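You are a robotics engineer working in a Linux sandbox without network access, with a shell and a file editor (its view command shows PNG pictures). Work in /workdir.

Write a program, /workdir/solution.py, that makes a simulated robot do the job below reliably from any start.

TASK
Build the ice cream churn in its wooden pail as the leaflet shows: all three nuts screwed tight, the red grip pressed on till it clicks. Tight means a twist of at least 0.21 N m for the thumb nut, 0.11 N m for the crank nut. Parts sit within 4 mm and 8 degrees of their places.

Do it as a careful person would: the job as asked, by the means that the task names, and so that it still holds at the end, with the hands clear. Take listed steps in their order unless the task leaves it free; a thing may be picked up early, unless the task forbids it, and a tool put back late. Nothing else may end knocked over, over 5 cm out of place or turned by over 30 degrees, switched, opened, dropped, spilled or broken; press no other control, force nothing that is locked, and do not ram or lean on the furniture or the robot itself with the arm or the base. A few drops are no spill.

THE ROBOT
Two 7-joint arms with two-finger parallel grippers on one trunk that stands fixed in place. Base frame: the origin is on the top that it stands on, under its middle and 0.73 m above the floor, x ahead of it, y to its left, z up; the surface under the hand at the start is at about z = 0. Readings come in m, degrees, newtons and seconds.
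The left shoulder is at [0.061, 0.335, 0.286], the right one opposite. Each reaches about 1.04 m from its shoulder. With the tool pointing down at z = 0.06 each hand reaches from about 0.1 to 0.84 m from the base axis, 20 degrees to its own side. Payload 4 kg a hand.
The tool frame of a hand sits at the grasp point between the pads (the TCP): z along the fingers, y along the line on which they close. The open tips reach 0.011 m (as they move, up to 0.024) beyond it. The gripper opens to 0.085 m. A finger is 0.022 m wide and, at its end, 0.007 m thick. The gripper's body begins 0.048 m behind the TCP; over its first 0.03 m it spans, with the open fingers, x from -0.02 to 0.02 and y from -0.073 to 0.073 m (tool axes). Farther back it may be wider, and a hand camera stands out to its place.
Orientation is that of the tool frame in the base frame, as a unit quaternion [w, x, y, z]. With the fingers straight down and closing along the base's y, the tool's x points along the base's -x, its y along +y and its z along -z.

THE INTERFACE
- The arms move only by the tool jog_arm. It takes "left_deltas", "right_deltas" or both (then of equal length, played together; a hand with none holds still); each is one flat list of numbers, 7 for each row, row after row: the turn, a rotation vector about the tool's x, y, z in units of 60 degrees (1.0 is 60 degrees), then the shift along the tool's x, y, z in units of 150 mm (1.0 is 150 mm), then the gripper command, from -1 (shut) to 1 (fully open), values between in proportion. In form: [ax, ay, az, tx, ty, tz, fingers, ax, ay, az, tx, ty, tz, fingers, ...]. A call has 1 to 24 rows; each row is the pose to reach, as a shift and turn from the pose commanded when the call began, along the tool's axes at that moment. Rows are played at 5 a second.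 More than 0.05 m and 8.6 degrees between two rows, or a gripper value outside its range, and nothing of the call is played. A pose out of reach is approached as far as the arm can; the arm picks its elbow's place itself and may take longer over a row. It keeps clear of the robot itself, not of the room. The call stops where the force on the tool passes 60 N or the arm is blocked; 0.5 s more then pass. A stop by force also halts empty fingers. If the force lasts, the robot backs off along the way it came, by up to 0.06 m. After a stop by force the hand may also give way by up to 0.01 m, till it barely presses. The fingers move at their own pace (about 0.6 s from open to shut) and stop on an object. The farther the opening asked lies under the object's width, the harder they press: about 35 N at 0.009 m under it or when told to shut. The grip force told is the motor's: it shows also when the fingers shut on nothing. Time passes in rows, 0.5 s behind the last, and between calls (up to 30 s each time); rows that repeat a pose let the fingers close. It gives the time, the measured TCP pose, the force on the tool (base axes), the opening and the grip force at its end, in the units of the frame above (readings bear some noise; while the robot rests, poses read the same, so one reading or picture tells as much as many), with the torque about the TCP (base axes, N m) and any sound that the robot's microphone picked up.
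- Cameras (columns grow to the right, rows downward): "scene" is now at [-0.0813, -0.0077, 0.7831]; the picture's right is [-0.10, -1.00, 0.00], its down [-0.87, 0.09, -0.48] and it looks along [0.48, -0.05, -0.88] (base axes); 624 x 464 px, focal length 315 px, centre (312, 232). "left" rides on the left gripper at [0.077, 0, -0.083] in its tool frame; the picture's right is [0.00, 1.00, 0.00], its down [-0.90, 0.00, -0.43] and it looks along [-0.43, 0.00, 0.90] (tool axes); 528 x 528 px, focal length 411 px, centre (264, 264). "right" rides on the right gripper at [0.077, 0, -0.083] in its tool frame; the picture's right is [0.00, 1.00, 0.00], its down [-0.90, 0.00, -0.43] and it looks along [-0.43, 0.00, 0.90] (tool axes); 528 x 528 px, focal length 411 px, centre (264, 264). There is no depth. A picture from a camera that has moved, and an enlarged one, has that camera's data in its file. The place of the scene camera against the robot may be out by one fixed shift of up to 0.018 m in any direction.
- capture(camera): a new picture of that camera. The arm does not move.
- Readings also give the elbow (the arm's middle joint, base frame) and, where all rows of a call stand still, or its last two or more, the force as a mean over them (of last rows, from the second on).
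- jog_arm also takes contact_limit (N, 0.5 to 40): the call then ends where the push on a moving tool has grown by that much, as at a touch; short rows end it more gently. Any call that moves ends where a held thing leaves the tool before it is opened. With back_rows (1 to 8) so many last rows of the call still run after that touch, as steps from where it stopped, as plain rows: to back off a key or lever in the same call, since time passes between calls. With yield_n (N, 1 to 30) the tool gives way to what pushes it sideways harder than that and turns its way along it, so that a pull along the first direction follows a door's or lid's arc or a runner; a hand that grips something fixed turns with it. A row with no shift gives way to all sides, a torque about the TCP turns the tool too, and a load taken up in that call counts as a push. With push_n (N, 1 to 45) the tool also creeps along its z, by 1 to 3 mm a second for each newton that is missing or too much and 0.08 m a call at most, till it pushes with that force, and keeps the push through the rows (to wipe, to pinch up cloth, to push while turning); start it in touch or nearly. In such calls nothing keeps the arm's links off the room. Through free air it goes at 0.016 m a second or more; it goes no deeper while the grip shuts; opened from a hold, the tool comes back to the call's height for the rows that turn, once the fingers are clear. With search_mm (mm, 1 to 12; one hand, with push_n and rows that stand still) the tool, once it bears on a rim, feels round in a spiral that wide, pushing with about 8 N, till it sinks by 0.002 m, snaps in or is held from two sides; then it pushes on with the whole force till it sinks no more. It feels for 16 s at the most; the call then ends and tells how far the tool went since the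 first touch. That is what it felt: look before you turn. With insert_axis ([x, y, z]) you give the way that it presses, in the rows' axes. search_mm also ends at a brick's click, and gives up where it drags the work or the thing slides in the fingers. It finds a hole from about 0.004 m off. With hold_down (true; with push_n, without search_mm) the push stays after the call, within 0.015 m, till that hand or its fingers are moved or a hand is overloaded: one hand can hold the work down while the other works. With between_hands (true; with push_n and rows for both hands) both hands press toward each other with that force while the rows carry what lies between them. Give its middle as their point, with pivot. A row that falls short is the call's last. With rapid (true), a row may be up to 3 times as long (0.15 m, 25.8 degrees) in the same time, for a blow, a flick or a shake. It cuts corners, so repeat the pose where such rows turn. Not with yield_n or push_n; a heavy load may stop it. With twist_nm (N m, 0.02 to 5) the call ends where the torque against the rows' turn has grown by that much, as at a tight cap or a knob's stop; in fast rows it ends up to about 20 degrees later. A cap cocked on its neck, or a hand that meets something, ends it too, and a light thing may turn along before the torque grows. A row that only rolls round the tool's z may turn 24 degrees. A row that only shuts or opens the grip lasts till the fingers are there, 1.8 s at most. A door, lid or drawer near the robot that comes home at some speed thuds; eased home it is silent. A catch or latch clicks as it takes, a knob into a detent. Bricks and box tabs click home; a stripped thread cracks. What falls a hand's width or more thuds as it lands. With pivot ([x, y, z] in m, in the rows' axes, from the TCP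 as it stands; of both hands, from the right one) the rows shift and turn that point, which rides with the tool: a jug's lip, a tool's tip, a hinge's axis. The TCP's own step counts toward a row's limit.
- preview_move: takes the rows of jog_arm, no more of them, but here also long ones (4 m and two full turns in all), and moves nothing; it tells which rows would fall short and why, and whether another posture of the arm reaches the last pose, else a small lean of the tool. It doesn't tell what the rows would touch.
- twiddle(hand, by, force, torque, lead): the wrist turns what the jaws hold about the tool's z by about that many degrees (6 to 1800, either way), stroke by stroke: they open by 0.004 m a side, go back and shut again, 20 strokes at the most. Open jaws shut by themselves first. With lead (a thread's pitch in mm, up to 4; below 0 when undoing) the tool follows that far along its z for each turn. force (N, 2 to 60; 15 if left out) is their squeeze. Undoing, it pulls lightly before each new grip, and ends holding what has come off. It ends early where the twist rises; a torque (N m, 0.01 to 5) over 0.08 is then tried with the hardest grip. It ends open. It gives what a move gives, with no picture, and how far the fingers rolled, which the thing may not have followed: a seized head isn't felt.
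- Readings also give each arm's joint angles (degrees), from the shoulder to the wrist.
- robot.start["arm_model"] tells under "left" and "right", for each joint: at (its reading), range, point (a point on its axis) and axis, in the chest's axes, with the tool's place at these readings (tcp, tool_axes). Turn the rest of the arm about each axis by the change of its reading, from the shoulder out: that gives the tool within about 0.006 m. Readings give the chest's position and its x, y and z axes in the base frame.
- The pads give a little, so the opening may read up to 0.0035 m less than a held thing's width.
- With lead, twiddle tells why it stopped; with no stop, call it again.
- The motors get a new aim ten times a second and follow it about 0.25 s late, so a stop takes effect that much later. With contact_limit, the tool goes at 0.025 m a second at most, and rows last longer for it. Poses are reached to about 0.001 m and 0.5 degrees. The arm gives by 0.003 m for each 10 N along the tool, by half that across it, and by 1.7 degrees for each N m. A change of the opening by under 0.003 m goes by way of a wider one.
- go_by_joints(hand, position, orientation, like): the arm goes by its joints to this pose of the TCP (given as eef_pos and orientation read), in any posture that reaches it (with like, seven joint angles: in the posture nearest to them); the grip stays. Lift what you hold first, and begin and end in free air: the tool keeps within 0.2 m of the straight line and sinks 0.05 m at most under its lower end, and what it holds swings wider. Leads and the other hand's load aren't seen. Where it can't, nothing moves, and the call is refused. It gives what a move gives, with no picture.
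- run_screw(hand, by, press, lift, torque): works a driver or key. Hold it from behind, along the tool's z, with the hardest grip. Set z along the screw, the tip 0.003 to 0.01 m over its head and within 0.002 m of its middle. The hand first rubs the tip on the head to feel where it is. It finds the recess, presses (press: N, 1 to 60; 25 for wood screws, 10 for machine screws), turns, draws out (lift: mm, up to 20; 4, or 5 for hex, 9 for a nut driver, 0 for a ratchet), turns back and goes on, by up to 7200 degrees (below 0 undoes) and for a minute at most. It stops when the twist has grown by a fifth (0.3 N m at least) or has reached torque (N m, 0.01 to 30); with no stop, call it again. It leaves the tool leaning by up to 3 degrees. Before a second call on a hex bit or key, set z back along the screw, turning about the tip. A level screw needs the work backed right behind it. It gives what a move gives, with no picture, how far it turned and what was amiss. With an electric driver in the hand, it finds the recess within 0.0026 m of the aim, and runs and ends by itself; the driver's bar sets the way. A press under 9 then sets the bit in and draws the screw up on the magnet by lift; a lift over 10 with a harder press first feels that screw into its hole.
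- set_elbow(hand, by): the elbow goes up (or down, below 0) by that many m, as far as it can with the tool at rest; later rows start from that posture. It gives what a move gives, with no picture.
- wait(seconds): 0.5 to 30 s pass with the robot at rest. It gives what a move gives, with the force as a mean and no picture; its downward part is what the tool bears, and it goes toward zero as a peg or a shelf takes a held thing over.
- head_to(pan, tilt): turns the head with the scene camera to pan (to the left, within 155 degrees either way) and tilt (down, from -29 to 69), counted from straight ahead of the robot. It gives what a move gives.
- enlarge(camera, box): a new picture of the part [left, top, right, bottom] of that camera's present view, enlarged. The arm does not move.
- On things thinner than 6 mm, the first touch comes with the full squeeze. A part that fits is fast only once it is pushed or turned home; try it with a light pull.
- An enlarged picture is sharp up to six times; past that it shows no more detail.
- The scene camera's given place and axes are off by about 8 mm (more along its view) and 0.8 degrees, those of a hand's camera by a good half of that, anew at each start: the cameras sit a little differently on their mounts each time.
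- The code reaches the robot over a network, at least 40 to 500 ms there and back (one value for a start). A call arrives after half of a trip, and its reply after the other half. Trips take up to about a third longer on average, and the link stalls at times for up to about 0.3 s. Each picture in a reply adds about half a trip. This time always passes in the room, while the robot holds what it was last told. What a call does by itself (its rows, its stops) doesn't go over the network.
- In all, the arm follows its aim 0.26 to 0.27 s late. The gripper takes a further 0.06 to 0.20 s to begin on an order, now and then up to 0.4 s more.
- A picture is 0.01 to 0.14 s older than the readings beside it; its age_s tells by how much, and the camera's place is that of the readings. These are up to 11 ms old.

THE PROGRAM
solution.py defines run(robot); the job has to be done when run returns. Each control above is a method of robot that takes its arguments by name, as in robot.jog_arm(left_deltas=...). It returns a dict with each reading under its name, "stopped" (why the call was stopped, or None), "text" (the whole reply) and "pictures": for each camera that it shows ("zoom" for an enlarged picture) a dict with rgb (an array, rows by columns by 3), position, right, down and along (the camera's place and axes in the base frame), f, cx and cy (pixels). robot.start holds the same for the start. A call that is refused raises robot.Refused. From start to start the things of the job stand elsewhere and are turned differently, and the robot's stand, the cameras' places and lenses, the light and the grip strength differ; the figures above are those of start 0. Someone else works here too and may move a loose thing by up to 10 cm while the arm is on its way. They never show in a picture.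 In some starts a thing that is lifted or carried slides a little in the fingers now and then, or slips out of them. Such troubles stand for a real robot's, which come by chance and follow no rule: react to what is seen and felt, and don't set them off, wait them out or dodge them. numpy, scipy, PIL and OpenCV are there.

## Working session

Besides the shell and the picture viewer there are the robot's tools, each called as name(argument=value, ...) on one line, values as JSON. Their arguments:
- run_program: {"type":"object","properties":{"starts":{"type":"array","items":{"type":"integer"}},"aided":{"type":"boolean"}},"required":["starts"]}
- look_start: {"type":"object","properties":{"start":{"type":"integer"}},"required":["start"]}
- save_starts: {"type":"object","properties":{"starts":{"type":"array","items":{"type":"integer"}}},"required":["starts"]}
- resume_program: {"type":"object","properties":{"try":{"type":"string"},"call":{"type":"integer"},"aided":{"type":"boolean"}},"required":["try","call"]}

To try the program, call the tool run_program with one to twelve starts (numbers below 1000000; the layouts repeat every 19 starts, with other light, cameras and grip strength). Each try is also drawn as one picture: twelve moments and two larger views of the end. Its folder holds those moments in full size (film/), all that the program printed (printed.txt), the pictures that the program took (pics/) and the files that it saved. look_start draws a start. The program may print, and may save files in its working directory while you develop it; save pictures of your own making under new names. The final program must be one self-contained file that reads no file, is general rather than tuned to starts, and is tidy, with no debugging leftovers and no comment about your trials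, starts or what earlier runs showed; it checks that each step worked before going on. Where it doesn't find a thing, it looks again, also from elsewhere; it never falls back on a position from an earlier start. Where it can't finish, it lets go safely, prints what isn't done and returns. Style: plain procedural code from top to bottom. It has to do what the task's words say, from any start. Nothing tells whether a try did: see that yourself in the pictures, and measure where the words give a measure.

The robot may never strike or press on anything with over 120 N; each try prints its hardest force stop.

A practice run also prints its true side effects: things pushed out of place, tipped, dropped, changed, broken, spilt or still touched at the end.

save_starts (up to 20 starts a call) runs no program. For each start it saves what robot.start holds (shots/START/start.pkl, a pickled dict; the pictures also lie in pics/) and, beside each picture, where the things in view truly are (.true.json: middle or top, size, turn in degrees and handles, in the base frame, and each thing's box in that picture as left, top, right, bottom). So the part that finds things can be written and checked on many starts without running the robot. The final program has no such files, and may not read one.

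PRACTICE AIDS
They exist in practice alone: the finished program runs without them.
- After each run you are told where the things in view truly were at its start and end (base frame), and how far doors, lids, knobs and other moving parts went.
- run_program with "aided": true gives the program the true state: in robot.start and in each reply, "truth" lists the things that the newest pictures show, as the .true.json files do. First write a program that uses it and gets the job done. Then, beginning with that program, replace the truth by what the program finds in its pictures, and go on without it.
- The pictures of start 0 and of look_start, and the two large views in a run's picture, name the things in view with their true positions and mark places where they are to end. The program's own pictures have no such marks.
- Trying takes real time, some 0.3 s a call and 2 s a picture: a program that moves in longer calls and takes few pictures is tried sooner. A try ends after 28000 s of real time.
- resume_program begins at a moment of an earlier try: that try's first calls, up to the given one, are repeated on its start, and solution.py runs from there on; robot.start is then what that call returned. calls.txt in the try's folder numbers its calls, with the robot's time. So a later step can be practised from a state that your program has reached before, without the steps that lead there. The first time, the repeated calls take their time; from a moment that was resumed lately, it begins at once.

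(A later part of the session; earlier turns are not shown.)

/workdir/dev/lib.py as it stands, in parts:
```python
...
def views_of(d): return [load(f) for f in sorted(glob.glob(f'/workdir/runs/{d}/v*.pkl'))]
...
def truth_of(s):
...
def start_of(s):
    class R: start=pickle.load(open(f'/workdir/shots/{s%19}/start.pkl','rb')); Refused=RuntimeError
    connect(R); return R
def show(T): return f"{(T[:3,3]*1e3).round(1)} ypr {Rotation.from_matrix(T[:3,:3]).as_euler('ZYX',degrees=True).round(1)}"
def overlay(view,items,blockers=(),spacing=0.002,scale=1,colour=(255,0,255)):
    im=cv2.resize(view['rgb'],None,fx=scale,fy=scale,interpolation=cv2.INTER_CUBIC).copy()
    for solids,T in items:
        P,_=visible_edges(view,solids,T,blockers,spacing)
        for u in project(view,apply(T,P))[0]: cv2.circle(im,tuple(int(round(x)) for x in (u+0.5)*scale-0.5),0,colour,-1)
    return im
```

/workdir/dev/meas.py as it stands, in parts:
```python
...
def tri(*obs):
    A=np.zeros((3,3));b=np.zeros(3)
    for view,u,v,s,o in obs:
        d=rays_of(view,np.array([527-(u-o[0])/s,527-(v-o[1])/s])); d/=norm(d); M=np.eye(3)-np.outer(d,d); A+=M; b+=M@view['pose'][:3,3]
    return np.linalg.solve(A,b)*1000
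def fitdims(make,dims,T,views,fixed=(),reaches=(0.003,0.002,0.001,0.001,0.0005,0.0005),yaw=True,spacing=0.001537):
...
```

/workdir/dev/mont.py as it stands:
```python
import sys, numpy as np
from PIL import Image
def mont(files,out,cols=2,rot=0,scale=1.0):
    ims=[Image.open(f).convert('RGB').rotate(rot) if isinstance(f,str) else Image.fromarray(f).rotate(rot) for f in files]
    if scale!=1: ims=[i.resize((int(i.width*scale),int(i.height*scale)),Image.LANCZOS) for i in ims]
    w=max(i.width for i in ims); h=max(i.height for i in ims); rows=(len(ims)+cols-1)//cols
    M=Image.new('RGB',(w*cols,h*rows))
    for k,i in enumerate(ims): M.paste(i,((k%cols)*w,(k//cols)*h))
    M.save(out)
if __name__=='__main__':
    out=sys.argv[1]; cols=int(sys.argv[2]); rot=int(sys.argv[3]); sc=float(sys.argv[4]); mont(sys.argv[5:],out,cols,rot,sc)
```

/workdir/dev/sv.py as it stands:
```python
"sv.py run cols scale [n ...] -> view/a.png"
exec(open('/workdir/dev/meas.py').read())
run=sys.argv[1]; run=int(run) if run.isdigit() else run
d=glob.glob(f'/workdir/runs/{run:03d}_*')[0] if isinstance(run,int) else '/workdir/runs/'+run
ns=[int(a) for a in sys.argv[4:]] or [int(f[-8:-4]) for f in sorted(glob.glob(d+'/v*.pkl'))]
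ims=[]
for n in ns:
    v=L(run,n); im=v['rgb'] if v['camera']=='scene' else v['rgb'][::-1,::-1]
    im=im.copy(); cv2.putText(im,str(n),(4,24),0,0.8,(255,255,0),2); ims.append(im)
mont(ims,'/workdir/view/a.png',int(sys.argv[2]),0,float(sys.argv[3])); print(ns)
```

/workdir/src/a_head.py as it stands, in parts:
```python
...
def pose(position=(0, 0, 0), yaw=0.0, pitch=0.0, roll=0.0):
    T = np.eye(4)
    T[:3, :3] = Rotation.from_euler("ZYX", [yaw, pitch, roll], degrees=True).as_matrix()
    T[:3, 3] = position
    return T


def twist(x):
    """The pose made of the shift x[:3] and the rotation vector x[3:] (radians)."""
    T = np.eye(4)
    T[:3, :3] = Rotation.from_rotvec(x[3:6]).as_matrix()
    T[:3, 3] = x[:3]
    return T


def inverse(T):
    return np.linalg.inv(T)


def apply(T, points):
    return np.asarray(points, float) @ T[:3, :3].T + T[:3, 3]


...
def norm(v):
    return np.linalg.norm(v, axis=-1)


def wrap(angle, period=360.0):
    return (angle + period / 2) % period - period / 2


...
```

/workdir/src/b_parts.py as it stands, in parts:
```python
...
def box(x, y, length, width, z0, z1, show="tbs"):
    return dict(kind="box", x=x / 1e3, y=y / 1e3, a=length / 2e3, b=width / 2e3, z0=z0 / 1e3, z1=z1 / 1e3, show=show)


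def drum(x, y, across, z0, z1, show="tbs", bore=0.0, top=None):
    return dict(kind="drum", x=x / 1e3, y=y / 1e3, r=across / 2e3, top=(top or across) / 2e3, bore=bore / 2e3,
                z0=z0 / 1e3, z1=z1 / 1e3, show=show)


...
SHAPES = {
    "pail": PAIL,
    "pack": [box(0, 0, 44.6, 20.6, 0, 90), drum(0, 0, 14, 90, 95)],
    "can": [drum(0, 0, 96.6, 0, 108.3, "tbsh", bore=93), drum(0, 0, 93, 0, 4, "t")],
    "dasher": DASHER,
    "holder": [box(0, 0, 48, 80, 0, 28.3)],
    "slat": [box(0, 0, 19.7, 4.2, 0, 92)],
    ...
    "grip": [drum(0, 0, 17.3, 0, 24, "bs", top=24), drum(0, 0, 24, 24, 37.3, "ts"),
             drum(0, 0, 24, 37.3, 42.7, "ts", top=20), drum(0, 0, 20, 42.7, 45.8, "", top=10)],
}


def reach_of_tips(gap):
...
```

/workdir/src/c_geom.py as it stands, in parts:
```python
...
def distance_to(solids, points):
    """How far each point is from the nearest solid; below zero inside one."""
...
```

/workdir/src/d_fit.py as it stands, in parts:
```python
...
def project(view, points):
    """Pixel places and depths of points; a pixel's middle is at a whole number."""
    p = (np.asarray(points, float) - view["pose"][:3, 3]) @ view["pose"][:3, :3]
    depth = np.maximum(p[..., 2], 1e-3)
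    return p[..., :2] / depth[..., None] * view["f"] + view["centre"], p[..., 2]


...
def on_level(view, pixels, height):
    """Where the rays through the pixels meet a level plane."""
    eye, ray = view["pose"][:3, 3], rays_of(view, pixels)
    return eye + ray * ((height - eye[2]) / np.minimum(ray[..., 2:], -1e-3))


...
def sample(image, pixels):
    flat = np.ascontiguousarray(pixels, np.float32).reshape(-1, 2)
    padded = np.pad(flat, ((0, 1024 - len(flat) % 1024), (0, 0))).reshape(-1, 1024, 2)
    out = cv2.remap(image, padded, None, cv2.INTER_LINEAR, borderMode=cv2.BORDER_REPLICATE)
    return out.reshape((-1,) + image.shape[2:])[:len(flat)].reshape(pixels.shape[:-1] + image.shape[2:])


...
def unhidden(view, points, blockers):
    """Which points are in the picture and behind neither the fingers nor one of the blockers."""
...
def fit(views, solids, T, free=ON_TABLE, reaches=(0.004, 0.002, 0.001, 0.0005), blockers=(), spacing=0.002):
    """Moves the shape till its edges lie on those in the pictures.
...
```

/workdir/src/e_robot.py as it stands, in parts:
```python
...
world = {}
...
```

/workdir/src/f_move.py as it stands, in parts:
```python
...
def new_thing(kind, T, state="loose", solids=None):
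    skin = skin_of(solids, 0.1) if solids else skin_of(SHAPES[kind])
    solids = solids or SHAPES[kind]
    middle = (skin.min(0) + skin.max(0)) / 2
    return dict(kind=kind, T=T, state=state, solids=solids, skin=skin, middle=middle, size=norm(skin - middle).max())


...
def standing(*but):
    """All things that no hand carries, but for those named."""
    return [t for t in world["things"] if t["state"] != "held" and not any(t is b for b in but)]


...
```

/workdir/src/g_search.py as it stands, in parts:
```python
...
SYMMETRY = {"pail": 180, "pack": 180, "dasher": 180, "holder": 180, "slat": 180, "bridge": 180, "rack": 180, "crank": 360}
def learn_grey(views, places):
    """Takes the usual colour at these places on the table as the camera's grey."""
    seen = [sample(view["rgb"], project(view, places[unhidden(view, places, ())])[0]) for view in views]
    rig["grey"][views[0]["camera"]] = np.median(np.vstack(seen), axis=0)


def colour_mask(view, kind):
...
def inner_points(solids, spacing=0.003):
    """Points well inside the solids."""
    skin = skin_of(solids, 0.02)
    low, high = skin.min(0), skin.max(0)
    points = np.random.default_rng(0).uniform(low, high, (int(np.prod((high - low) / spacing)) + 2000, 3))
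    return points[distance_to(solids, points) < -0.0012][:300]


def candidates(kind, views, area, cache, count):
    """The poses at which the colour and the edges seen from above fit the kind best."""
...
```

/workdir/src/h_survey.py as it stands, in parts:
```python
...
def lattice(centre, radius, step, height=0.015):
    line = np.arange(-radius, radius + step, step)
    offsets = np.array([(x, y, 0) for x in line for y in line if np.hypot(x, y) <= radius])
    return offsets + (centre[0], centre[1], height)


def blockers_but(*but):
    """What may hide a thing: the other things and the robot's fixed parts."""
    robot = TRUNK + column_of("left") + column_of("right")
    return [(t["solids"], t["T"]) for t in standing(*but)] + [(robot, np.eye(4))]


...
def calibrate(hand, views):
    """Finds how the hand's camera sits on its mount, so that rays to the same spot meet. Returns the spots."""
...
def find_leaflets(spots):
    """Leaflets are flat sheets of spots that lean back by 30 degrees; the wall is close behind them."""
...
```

View /workdir/view/a.png

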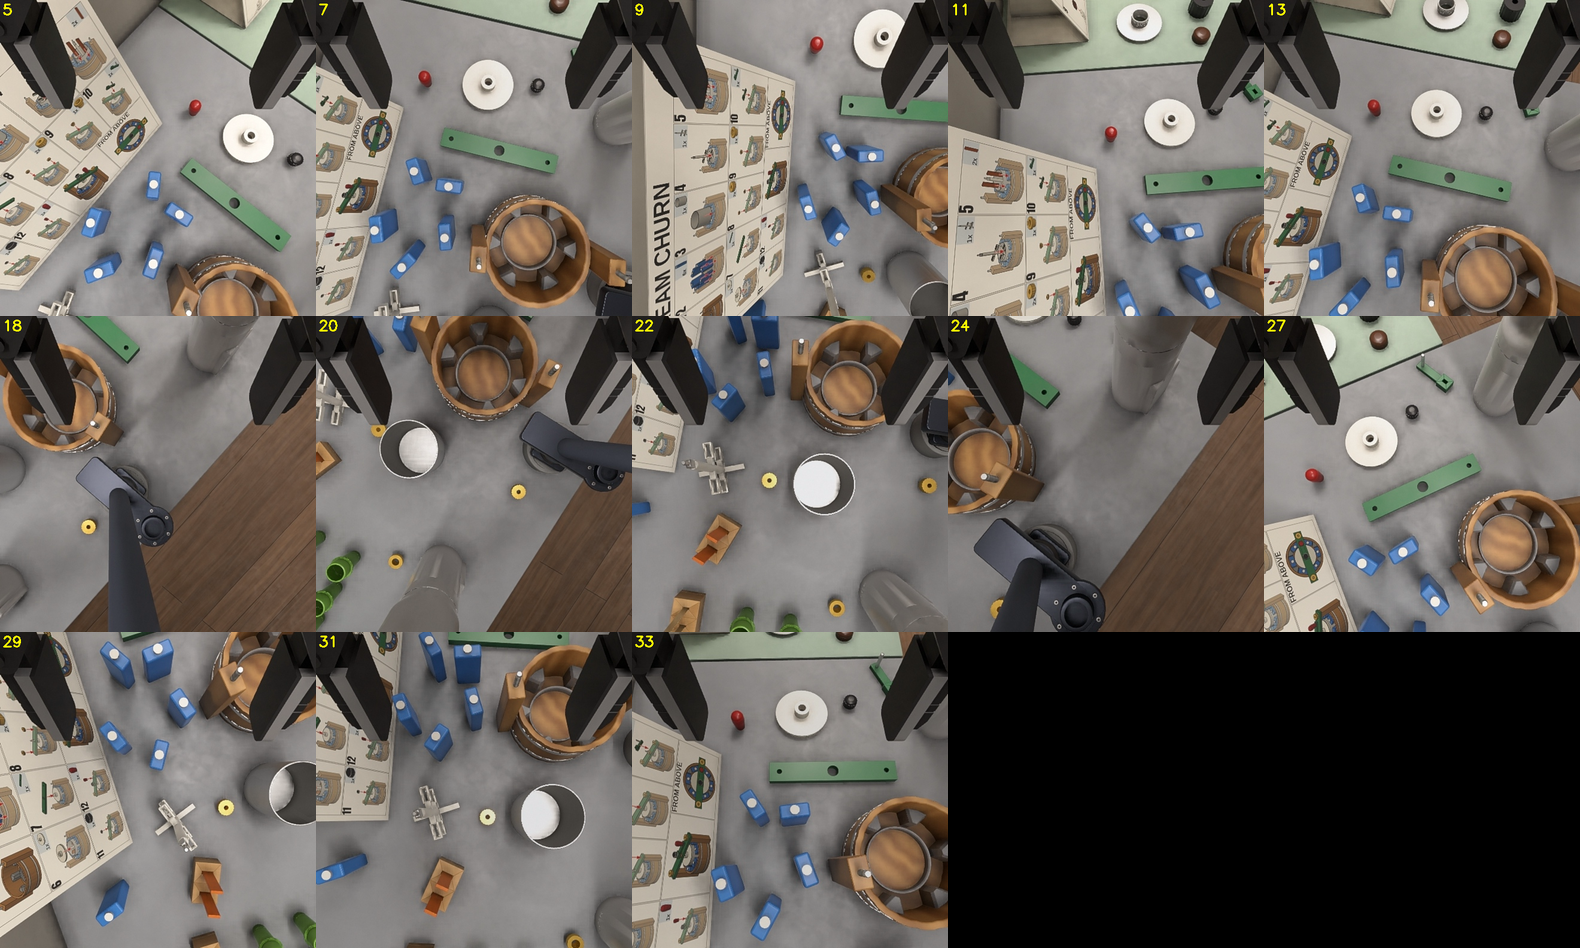

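```bash
cd /workdir
cat > dev/t10.py <<'E'
exec(open('/workdir/dev/lib.py').read())
vs=views_of('024_start11')+views_of('024_start13')+views_of('024_start18')
ims=[cv2.resize(vs[0]['rgb'][220:380,270:430],None,fx=4,fy=4,interpolation=cv2.INTER_CUBIC)]
for d in ('025_start30','025_start37','025_start36'):
    for v in views_of(d):
        hsv=cv2.cvtColor(v['rgb'].astype(np.float32),cv2.COLOR_RGB2HSV)
        m=((abs(hsv[...,0]-95)<15)&(hsv[...,1]>0.45)).sum()
        print(d,v['n'],m)
E
python3 dev/t10.py | sort -k3 -n | tail -6; ls runs/005_start12/*.pkl | xargs -n1 basename | tr '\n' ' '
```

```text
025_start30 33 3131
025_start36 23 3265
025_start37 35 4434
025_start30 29 4901
025_start37 31 4956
025_start30 25 5324
cal0.pkl cal1.pkl cal2.pkl cal3.pkl cal4.pkl cal5.pkl canobl_0.pkl cantop_0.pkl crankobl_0.pkl cranktop_0.pkl cranktop_1.pkl dashobl2_0.pkl dashobl2_1.pkl dashobl2_2.pkl dashobl_0.pkl dashobl_1.pkl dashobl_2.pkl dashtop_0.pkl dashtop_1.pkl lidobl_0.pkl nutobl_0.pkl nuttop_0.pkl pailobl2_0.pkl pailobl_0.pkl pailobl_1.pkl pailtop_0.pkl slatobl_0.pkl slatobl_1.pkl slattop_0.pkl slattop_1.pkl w0.pkl w1.pkl 
```

```bash
cd /workdir && python3 dev/sv.py 025_start30 3 1 25 29 33 && cp view/a.png view/b.png && python3 dev/sv.py 025_start37 3 1 31 35 37 && python3 dev/mont.py view/a.png 1 0 1 view/b.png view/a.png
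```

```text
[25, 29, 33]
[31, 35, 37]
```

View /workdir/view/a.png

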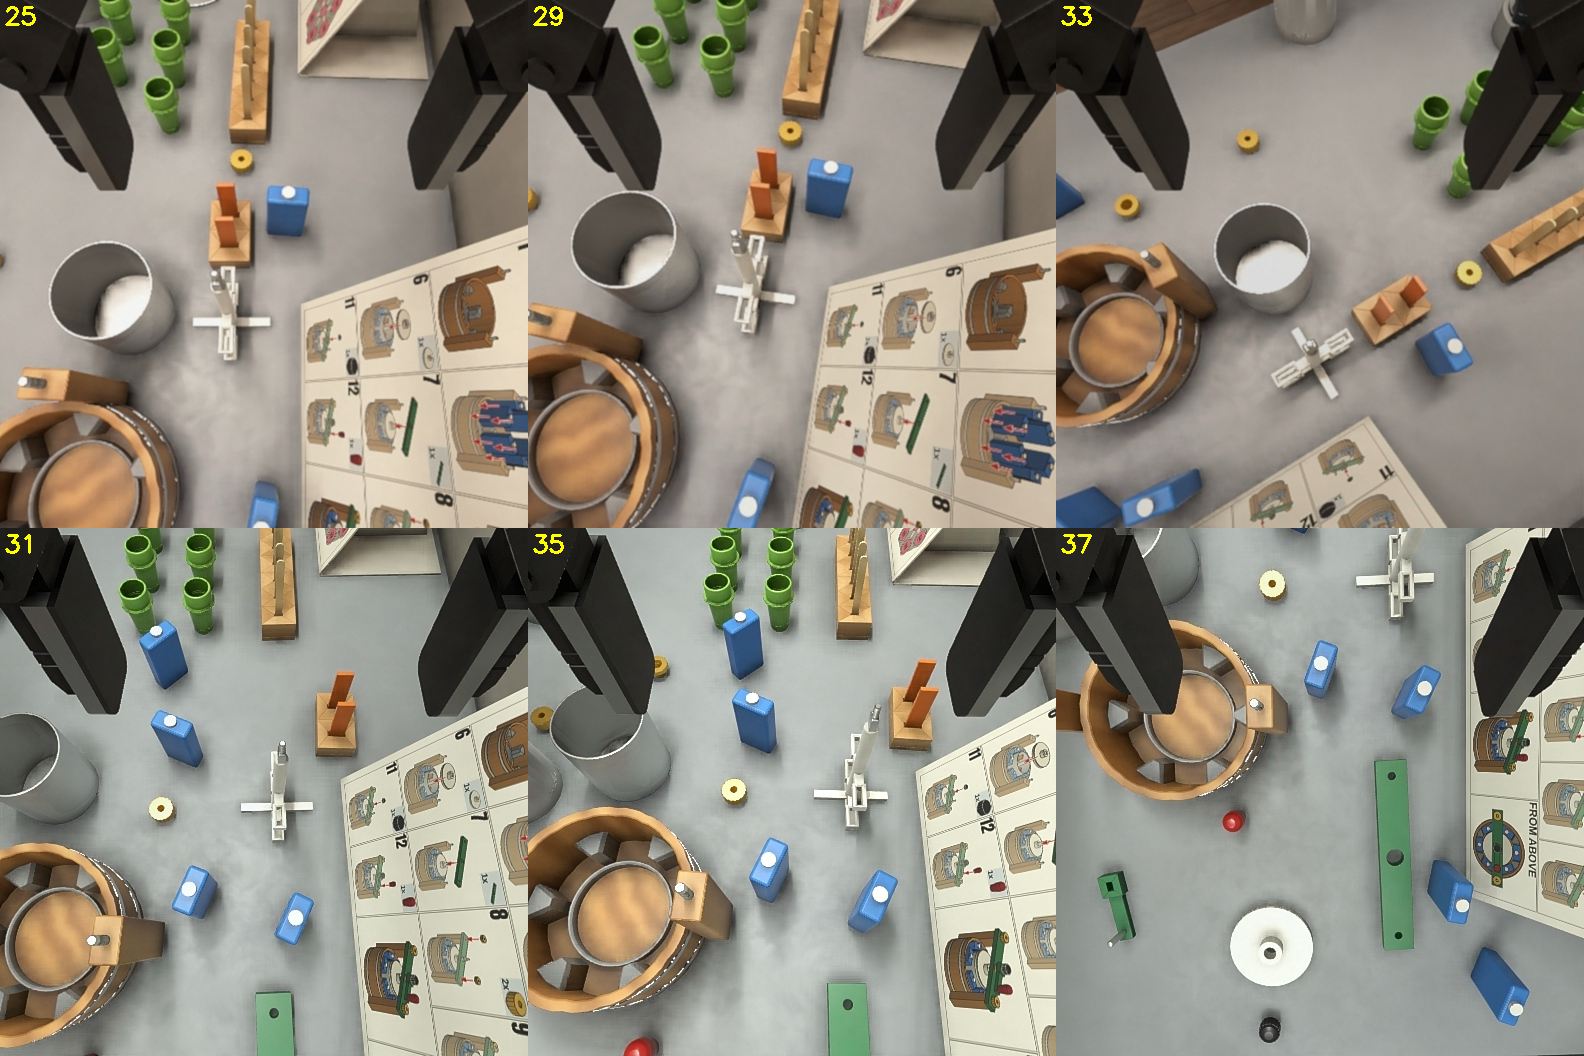

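```bash
cd /workdir && cat > dev/t10.py <<'E'
exec(open('/workdir/dev/meas.py').read())
exec(open('/workdir/dev/lib.py').read())
def vv(d,ns,x):
    out=[]
    for v in views_of(d):
        if v['n'] in ns: v['pose']=v['given']@twist(np.r_[np.array(x[:3])*1e-3,np.radians(x[3:])]); out.append(v)
    return out
a,b,c=vv('025_start30',(25,29,33),[1.89,0.97,-8.23,0.307,0.18,0.106])
o=lambda i,j:(528*i,528*j)
print('mould top',tri((a,161,90,1,o(0,0)),(b,717,49,1,o(1,0))))
print('rack corner top L',tri((a,230,119,1,o(0,0)),(b,782,94,1,o(1,0)),(c,1481,245,1,o(2,0))))
print('rack corner top R',tri((a,268,119,1,o(0,0)),(b,824,99,1,o(1,0)),(c,1505,277,1,o(2,0))))
print('stick top',tri((a,249,63,1,o(0,0)),(b,803,35,1,o(1,0)),(c,1560,221,1,o(2,0))))
vs=views_of('024_start11')
v=vs[0]
for u in ((299,283),(363,255),(366,264),(306,294),(378,287),(400,313),(352,301),(326,317),(374,331),(346,348)):
    print(u,on_level(v,np.array(u,float),0.025 if u[1]<295 and u[0]<370 else 0.07))
E
python3 dev/t10.py
```

```text
mould top [290.8948 -51.1015  75.676 ]
rack corner top L [403.7027 -34.8981 101.8886]
rack corner top R [433.5412  -4.5732 102.9893]
stick top [353.3079  36.2635 100.6531]
(299, 283) [0.2639 0.1494 0.025 ]
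(363, 255) [ 0.4012 -0.0106  0.025 ]
(366, 264) [ 0.3731 -0.0241  0.025 ]
(306, 294) [0.2372 0.1214 0.025 ]
(378, 287) [ 0.2867 -0.0626  0.07  ]
(400, 313) [ 0.2307 -0.125   0.07  ]
(352, 301) [ 0.2308 -0.0033  0.07  ]
(326, 317) [0.1732 0.0514 0.07  ]
(374, 331) [ 0.1696 -0.0684  0.07  ]
(346, 348) [ 0.1136 -0.0107  0.07  ]
```

```bash
cd /workdir && cat >> dev/t10.py <<'E'
print(pt(a,230,119,0.028),pt(a,268,119,0.028),pt(a,230,141,0.0),pt(a,268,141,0))
p=(pt(a,230,141,0.0)+pt(a,268,141,0))/2e3
T=pose(p,135)@pose((0.1,0,0))
mk=lambda L,W,H:[box(0,0,L,W,0,H)]
d,T=fitdims(mk,dict(L=200,W=44,H=28),T,[a,b,c],reaches=(0.006,0.005,0.003,0.002,0.002))
mm=lambda D0,D1,H:[drum(0,0,D0,0,H,'tbs',top=D1)]
d2,T2=fitdims(mm,dict(D0=26,D1=38,H=75),pose((0.291,-0.051,0)),[a,b,c],yaw=False)
RACK=[box(0,0,d['L'],d['W'],0,d['H'])]+[box(x,0,3,9,d['H'],100) for x in np.arange(-80,81,32)]
ims=[overlay(w,[(RACK,T),(mm(**d2),T2)],scale=2)[::-1,::-1][:500] for w in (a,b)]
ims=[i[:,200:700] for i in ims]+[overlay(c,[(RACK,T),(mm(**d2),T2)],scale=2)[::-1,::-1][150:650,556:]]
mont(ims,'/workdir/view/a.png',3)
E
python3 dev/t10.py | tail -3
```

```text
[350.5297   5.7699  28.    ] [385.5011  43.0796  28.    ] [359.9895  -5.5252   0.    ] [396.311   33.2342  -0.    ]
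[0.309  0.0805] 135.13 L=202.02(1.20) W=48.89(0.05) H=32.85(0.15) mad 0.308
[ 0.2908 -0.0517] -0.0 D0=27.68(0.38) D1=41.70(0.20) H=75.46(0.47) mad 0.902
```

View /workdir/view/a.png

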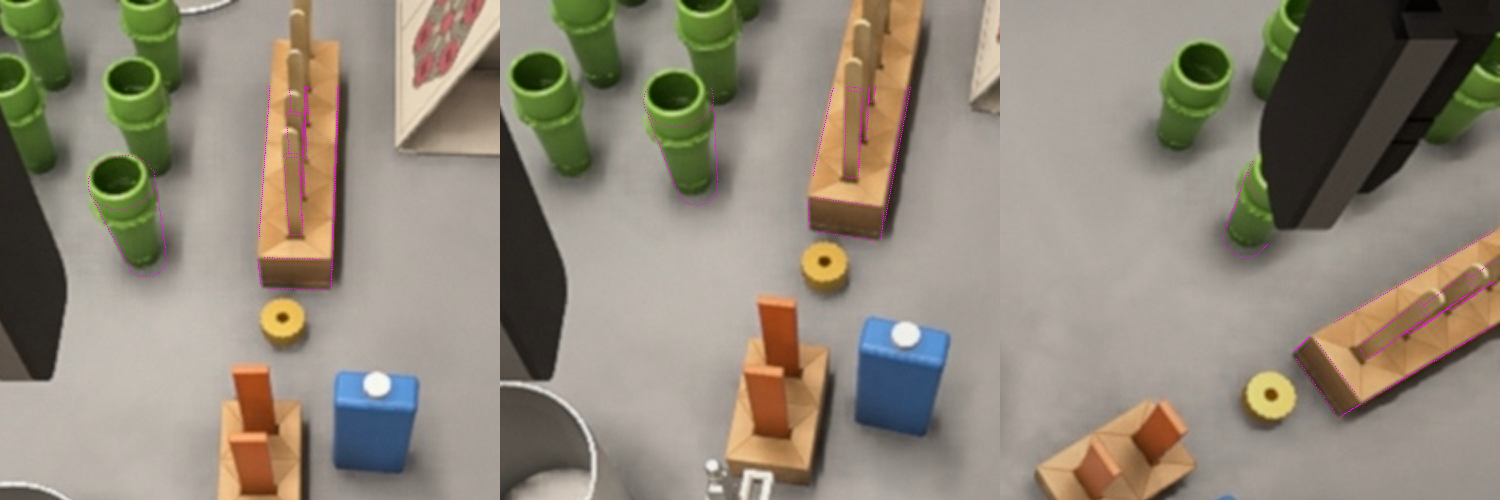

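```bash
cd /workdir && cat >> dev/t10.py <<'E'
print(pt(a,253.5,20.5,0.033,T), pt(a,(297+200)/2,10/2,0.1,T),pt(a,(295+200)/2,50/2,0.1,T),pt(a,(290+200)/2,127/2,0.1,T))
E
python3 dev/t10.py | tail -1
python3 - <<'E'
p='/workdir/src/b_parts.py'; s=open(p).read()
s=s.replace('''drum(0, 0, 20, 42.7, 45.8, "", top=10)],
''','''drum(0, 0, 20, 42.7, 45.8, "", top=10)],
    "rack": [box(0, 0, 240, 48.5, 0, 33)] + [box(x, 0, 3, 10, 33, 101, "s") for x in range(-100, 101, 40)],
    "mould": [drum(0, 0, 23, 0, 50, "bs", top=36), drum(0, 0, 42, 50, 53, "t"), drum(0, 0, 38, 53, 76, "tsh", bore=32)],
''')
s=s.replace('''    "holder": [box(0, 0, 48, 80, 0, 28.3)],''','''    "holder": [box(0, 0, 48, 80, 0, 28.3)],''')
open(p,'w').write(s)
E
cat >> src/g_search.py <<'E'
def likeness(kind, T, views, blockers):
    """The share of the shape's visible body that has the kind's colour, and how much of it the views show."""
    body, shares = apply(T, inner_points(SHAPES[kind])[:80]), []
    for view in views:
        seen = body[unhidden(view, body, blockers)]
        shares += list(sample(colour_mask(view, kind), project(view, seen)[0])) if len(seen) else []
    return (float(np.mean(shares)) if shares else 0.0), len(shares) / len(body)


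def overlaps(kind, T, others):
    body = apply(T, inner_points(SHAPES[kind]))
    return any((distance_to(t["solids"], apply(inverse(t["T"]), body)) < -0.001).mean() > 0.05 for t in others)


def free_on_table(kind):
    return (0.02, 0.02, 0, 0, 0, 0.5 if kind in SYMMETRY else 0)


E
cat > dev/t11.py <<'E'
exec(open('/workdir/dev/lib.py').read())
def survey_data(d):
    s=int(d.split('start')[1]); start_of(s); vs=views_of(d)[:13]
    learn_grey(vs,lattice((0.35,-0.25),0.45,0.04)); spots=calibrate('right',vs); world['things']=find_leaflets(spots)
    return s,vs
if __name__=='__main__':
  for d in sys.argv[1:]:
    s,vs=survey_data(d); tr=truth_of(s)
    c=[T for k,T in tr if k=='pail'][0][:2,3]; area=np.array([c-0.55,c+0.55]); cache={}
    for kind,n in (('pail',1),('can',1),('holder',1),('rack',1),('bridge',1),('lid',1),('dasher',1),('pack',6),('mould',3),('crank',1),('thumb nut',3),('bush',3),('grip',1),('crank nut',1)):
        t0=time.time(); cs=candidates(kind,vs,area,cache,n+2); t1=time.time(); out=[]; acc=[]
        for sc,T in cs:
            bl=blockers_but()
            T,sup=fit(vs,SHAPES[kind],T,free_on_table(kind),(0.005,0.003,0.002),bl,0.003); col,amt=likeness(kind,T,vs,bl)
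            e=min([norm(T[:2,3]-U[:2,3]) for k,U in tr if k==kind] or [0.999])
            ov=overlaps(kind,T,standing()+acc)
            out.append(f"{sc:.2f}/{sup:.2f}/{col:.2f}/{amt:.1f}:{e*1e3:.1f}{'X' if ov else ''}")
            if len(acc)<n and not ov and kind not in('thumb nut','bush') and sup>0.6: acc.append(new_thing(kind,T))
        world['things']+=acc
        print(f"{kind:9s}",' '.join(out),f"t {t1-t0:.1f} {time.time()-t1:.1f}")
E
python3 dev/t11.py 025_start23 025_start30
```

```text
[91.4261 -1.2323 33.    ] [ 37.2436   1.3748 100.    ] [  2.9364   1.1248 100.    ] [-59.0399   1.3627 100.    ]
mount right [ 2.42 -1.38 -1.45] [-0.126 -0.201  0.03 ] 1284 0.00025
leaflet [ 0.4954 -0.0508] 0.0 0.396 707
pail      0.44/0.97/0.76/9.1:0.8 0.14/0.53/0.62/8.8:18.5X 0.13/0.51/0.68/8.6:17.2X t 2.6 1.1
can       0.71/0.92/1.00/5.8:0.9 0.27/0.31/1.00/3.6:670.6 0.26/0.29/1.00/4.0:667.3 t 0.8 0.3
holder    0.54/0.89/0.96/3.8:999.0 0.43/0.73/0.90/1.3:999.0 0.29/0.61/0.93/3.2:999.0X t 1.0 0.2
rack      0.27/0.36/0.87/1.1:999.0 0.26/0.38/0.91/1.1:999.0 0.24/0.37/0.86/1.1:999.0 t 2.0 0.2
bridge    0.39/0.97/0.58/8.0:0.8 0.26/0.78/0.52/7.8:21.9X 0.23/0.79/0.49/7.8:23.3X t 0.4 0.5
lid       0.77/0.88/0.97/6.9:0.5 0.24/0.89/0.79/1.9:260.6 0.17/0.28/0.72/3.7:232.2 t 0.4 0.2
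dasher    0.39/0.93/0.84/4.8:1.1 0.19/0.30/0.81/1.5:682.2 0.18/0.26/0.91/2.8:666.2 t 4.5 0.5
pack      0.68/0.94/0.92/2.5:1.9 0.65/0.92/0.83/9.8:0.6 0.64/0.90/0.85/9.5:1.0 0.62/0.89/0.84/10.7:0.8 0.61/0.93/0.90/8.8:1.2 0.59/0.94/0.86/8.2:1.1 0.28/0.54/0.81/2.9:12.5X 0.12/0.58/0.69/9.2:15.8X t 0.5 1.0
mould     0.51/0.89/0.89/2.4:999.0 0.23/0.91/0.92/1.0:999.0 0.21/0.91/0.91/1.8:999.0 0.14/0.62/0.73/1.1:999.0X 0.10/0.54/0.74/1.5:999.0 t 0.3 0.2
crank     0.16/0.38/0.69/0.8:999.0X 0.15/0.32/0.93/0.8:999.0X 0.14/0.40/0.91/0.8:999.0X t 0.5 0.5
thumb nut 0.65/0.76/0.99/2.8:275.7 0.50/0.91/0.85/4.0:0.8 0.42/0.98/0.52/4.3:0.8 0.10/0.52/0.80/1.1:293.5 0.06/0.61/0.49/1.0:305.4 t 0.2 0.3
bush      0.75/0.92/1.00/2.8:1.9 0.30/0.73/0.63/4.0:293.8 0.16/0.54/1.00/1.0:278.5 0.14/0.00/0.00/0.0:265.6X 0.14/0.44/0.95/7.7:426.8 t 0.1 0.3
grip      0.64/0.92/0.81/7.0:999.0 t 0.4 0.1
crank nut 0.45/0.93/0.67/5.3:999.0 0.28/0.35/0.00/0.8:999.0 0.20/0.61/0.34/3.7:999.0 t 0.1 0.2
mount right [ 1.82  0.85 -8.14] [0.294 0.187 0.09 ] 1273 0.00024
leaflet [ 0.7376 -0.2489] 45.5 0.405 768
pail      0.50/0.95/0.68/7.5:1.5 0.15/0.45/0.57/7.5:21.3X 0.14/0.51/0.59/7.6:17.8X t 1.8 0.9
can       0.62/0.80/1.00/6.3:1.4 0.25/0.33/1.00/2.9:685.4 0.18/0.35/0.96/6.4:456.1 t 0.7 0.3
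holder    0.57/0.77/0.97/3.0:999.0 0.47/0.87/0.89/4.0:999.0 0.41/0.68/0.84/3.0:999.0X t 0.8 0.2
rack      0.47/0.70/0.74/0.9:999.0X 0.42/0.68/0.68/1.4:999.0X 0.41/0.90/0.95/0.8:999.0X t 1.5 0.3
bridge    0.19/0.98/0.42/4.4:1.8 0.17/0.73/0.32/4.7:24.8X 0.10/0.78/0.34/4.2:21.0X t 0.4 0.3
lid       0.75/0.90/0.96/6.2:1.8 0.41/0.88/0.78/1.9:335.4 0.18/0.34/0.87/6.8:345.0 t 0.5 0.3
dasher    0.40/0.89/0.95/4.8:2.3 0.23/0.41/0.67/1.3:379.7 0.19/0.26/0.75/1.3:678.3 t 5.0 0.4
pack      0.66/0.93/0.84/6.9:1.2 0.65/0.94/0.95/3.7:1.9 0.65/0.86/0.96/5.8:1.4 0.64/0.90/0.90/6.2:2.6 0.63/0.87/0.89/5.0:1.4 0.55/0.89/0.86/5.1:1.2 0.31/0.42/0.59/3.9:19.7 0.22/0.49/0.50/5.2:21.6 t 0.5 0.9
mould     0.54/0.83/0.84/2.0:999.0 0.50/0.86/0.87/2.5:999.0 0.36/0.91/0.92/1.1:999.0 0.30/0.54/0.92/2.0:999.0X 0.23/0.89/0.89/1.1:999.0 t 0.3 0.3
crank     0.30/0.92/0.48/4.5:0.6 0.13/0.42/0.79/0.4:323.5X 0.13/0.59/0.48/5.0:62.5X t 0.5 0.4
thumb nut 0.66/0.91/0.78/3.1:2.4 0.34/0.90/0.50/3.2:336.0 0.19/0.61/0.88/1.5:185.2 0.16/0.56/0.93/0.8:202.7 0.15/0.65/0.00/0.2:56.9X t 0.3 0.3
bush      0.43/0.61/0.64/3.1:439.9 0.16/0.46/0.97/0.9:612.1 0.16/0.56/0.82/1.9:561.1 0.15/0.00/0.00/0.0:531.6X 0.15/0.65/0.77/1.6:587.6 t 0.1 0.3
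grip      0.54/0.86/0.81/6.4:999.0 t 0.5 0.1
crank nut 0.53/0.87/0.79/4.7:999.0 0.31/0.50/0.52/1.6:999.0 0.31/0.00/0.00/0.0:999.0 t 0.1 0.2
```

```bash
cd /workdir && sed -i 's/box(0, 0, 240, 48.5, 0, 33)\] + \[box(x, 0, 3, 10, 33, 101, "s") for x in range(-100, 101, 40)\]/box(0, 0, 192, 48.5, 0, 33)] + [box(x, 0, 3, 10, 33, 101, "s") for x in range(-80, 81, 32)]/' src/b_parts.py && cat > dev/t12.py <<'E'
exec(open('/workdir/dev/t11.py').read().split("if __name__")[0])
say=lambda *a:None
acc={}
for d in sys.argv[1:]:
    s,vs=survey_data(d); tr=truth_of(s)
    c=[T for k,T in tr if k=='pail'][0][:2,3]; area=np.array([c-0.55,c+0.55]); cache={}
    for k in ('grip','crank nut','holder','mould','rack'):
        tr.append((k,candidates(k,vs,area,cache,1)[0][1]))
    world['things']+=[new_thing(k,T) for k,T in tr]
    for t in world['things']:
        if t['state']=='fixed': continue
        body=apply(t['T'],inner_points(t['solids'])[:80]); bl=blockers_but(t)
        for v in vs:
            seen=body[unhidden(v,body,bl)]
            if len(seen)>10:
                colour_mask(v,'pack'); px=project(v,seen)[0].round().astype(int); h=v['cache']['hsv'][px[:,1],px[:,0]]
                acc.setdefault(t['kind'],[]).append(h)
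for k,l in acc.items():
    a=np.vstack(l); 
    if k=='grip': a[:,0]=wrap(a[:,0])
    print(f"{k:10s}",*[np.percentile(a[:,i],[3,15,50,85,97]).round(2 if i else 0) for i in range(3)])
for k in ('thumb nut','bush'):
    print(k,[np.median(h,0).round(2).tolist() for h in acc[k]][:24])
E
python3 dev/t12.py 025_start23 025_start30 025_start36 025_start37
```

```text
pail       [20. 26. 28. 31. 73.] [0.04 0.27 0.44 0.59 0.69] [0.41 0.55 0.81 1.26 1.46]
pack       [136. 214. 216. 218. 220.] [0.03 0.38 0.55 0.63 0.68] [0.6  0.75 1.04 1.54 1.78]
slat       [18. 20. 22. 24. 30.] [0.48 0.64 0.75 0.82 0.85] [0.61 0.75 0.92 1.02 1.37]
can        [ 18.  43. 206. 224. 302.] [0.01 0.01 0.03 0.06 0.12] [0.54 0.65 0.86 1.66 1.9 ]
dasher     [ 27.  34.  43. 156. 206.] [0.01 0.03 0.06 0.08 0.12] [0.66 0.9  1.11 1.48 1.69]
lid        [ 23.  28. 147. 203. 219.] [0.01 0.02 0.04 0.08 0.1 ] [0.85 1.46 1.62 1.74 1.86]
bridge     [127. 132. 135. 139. 142.] [0.17 0.21 0.27 0.39 0.45] [0.37 0.85 1.01 1.12 1.21]
bush       [38. 41. 45. 74. 81.] [0.14 0.18 0.53 0.63 0.76] [0.79 1.06 1.35 1.56 1.66]
thumb nut  [ 39.  42.  45.  61. 214.] [0.08 0.26 0.54 0.64 0.72] [0.43 1.01 1.47 1.71 1.85]
grip       [-5. -1.  1.  2.  3.] [0.12 0.39 0.66 0.75 0.78] [0.43 0.58 0.82 1.14 1.37]
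crank nut  [  5.  22. 235. 349. 358.] [0.01 0.02 0.04 0.07 0.11] [0.21 0.26 0.37 0.64 0.88]
holder     [28. 30. 32. 33. 34.] [0.37 0.42 0.47 0.52 0.55] [0.68 0.88 1.18 1.38 1.56]
mould      [ 89.  90.  92.  95. 103.] [0.19 0.39 0.52 0.61 0.79] [0.37 0.55 0.65 0.85 1.14]
rack       [ 25.  26.  31.  34. 170.] [0.03 0.36 0.42 0.52 0.57] [0.65 0.74 0.84 1.4  1.58]
crank      [132. 135. 138. 142. 173.] [0.09 0.19 0.28 0.42 0.5 ] [0.38 0.61 0.84 1.03 1.18]
thumb nut [[41.650001525878906, 0.6399999856948853, 1.0499999523162842], [41.849998474121094, 0.6200000047683716, 1.4500000476837158], [56.38999938964844, 0.3799999952316284, 1.649999976158142], [57.79999923706055, 0.3499999940395355, 1.7300000190734863], [72.33000183105469, 0.14000000059604645, 1.649999976158142], [46.40999984741211, 0.5099999904632568, 1.7000000476837158], [46.880001068115234, 0.5400000214576721, 1.659999966621399], [42.38999938964844, 0.6399999856948853, 1.2899999618530273], [212.55999755859375, 0.17000000178813934, 0.41999998688697815], [41.220001220703125, 0.5899999737739563, 0.9599999785423279], [45.7400016784668, 0.550000011920929, 1.4199999570846558], [44.599998474121094, 0.5699999928474426, 1.3700000047683716], [57.09000015258789, 0.38999998569488525, 1.399999976158142], [44.81999969482422, 0.550000011920929, 1.840000033378601], [42.27000045776367, 0.6100000143051147, 1.7599999904632568], [41.099998474121094, 0.6399999856948853, 1.4900000095367432], [161.52000427246094, 0.019999999552965164, 1.4800000190734863], [42.38999938964844, 0.6200000047683716, 1.2100000381469727], [60.04999923706055, 0.20999999344348907, 1.6299999952316284], [55.119998931884766, 0.41999998688697815, 1.6100000143051147], [42.630001068115234, 0.6200000047683716, 1.1799999475479126]]
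bush [[42.849998474121094, 0.5899999737739563, 1.4299999475479126], [42.13999938964844, 0.5899999737739563, 1.409999966621399], [41.689998626708984, 0.6200000047683716, 1.190000057220459], [76.06999969482422, 0.1599999964237213, 1.5099999904632568], [64.08000183105469, 0.3100000023841858, 1.399999976158142], [73.11000061035156, 0.20000000298023224, 1.5499999523162842], [77.97000122070312, 0.17000000178813934, 1.6100000143051147], [72.69000244140625, 0.20000000298023224, 1.6100000143051147], [47.220001220703125, 0.47999998927116394, 1.3799999952316284], [44.09000015258789, 0.5699999928474426, 1.2799999713897705], [40.470001220703125, 0.6100000143051147, 1.350000023841858], [38.72999954223633, 0.6399999856948853, 1.090000033378601], [40.72999954223633, 0.6299999952316284, 1.2799999713897705], [44.630001068115234, 0.550000011920929, 1.5099999904632568]]
```

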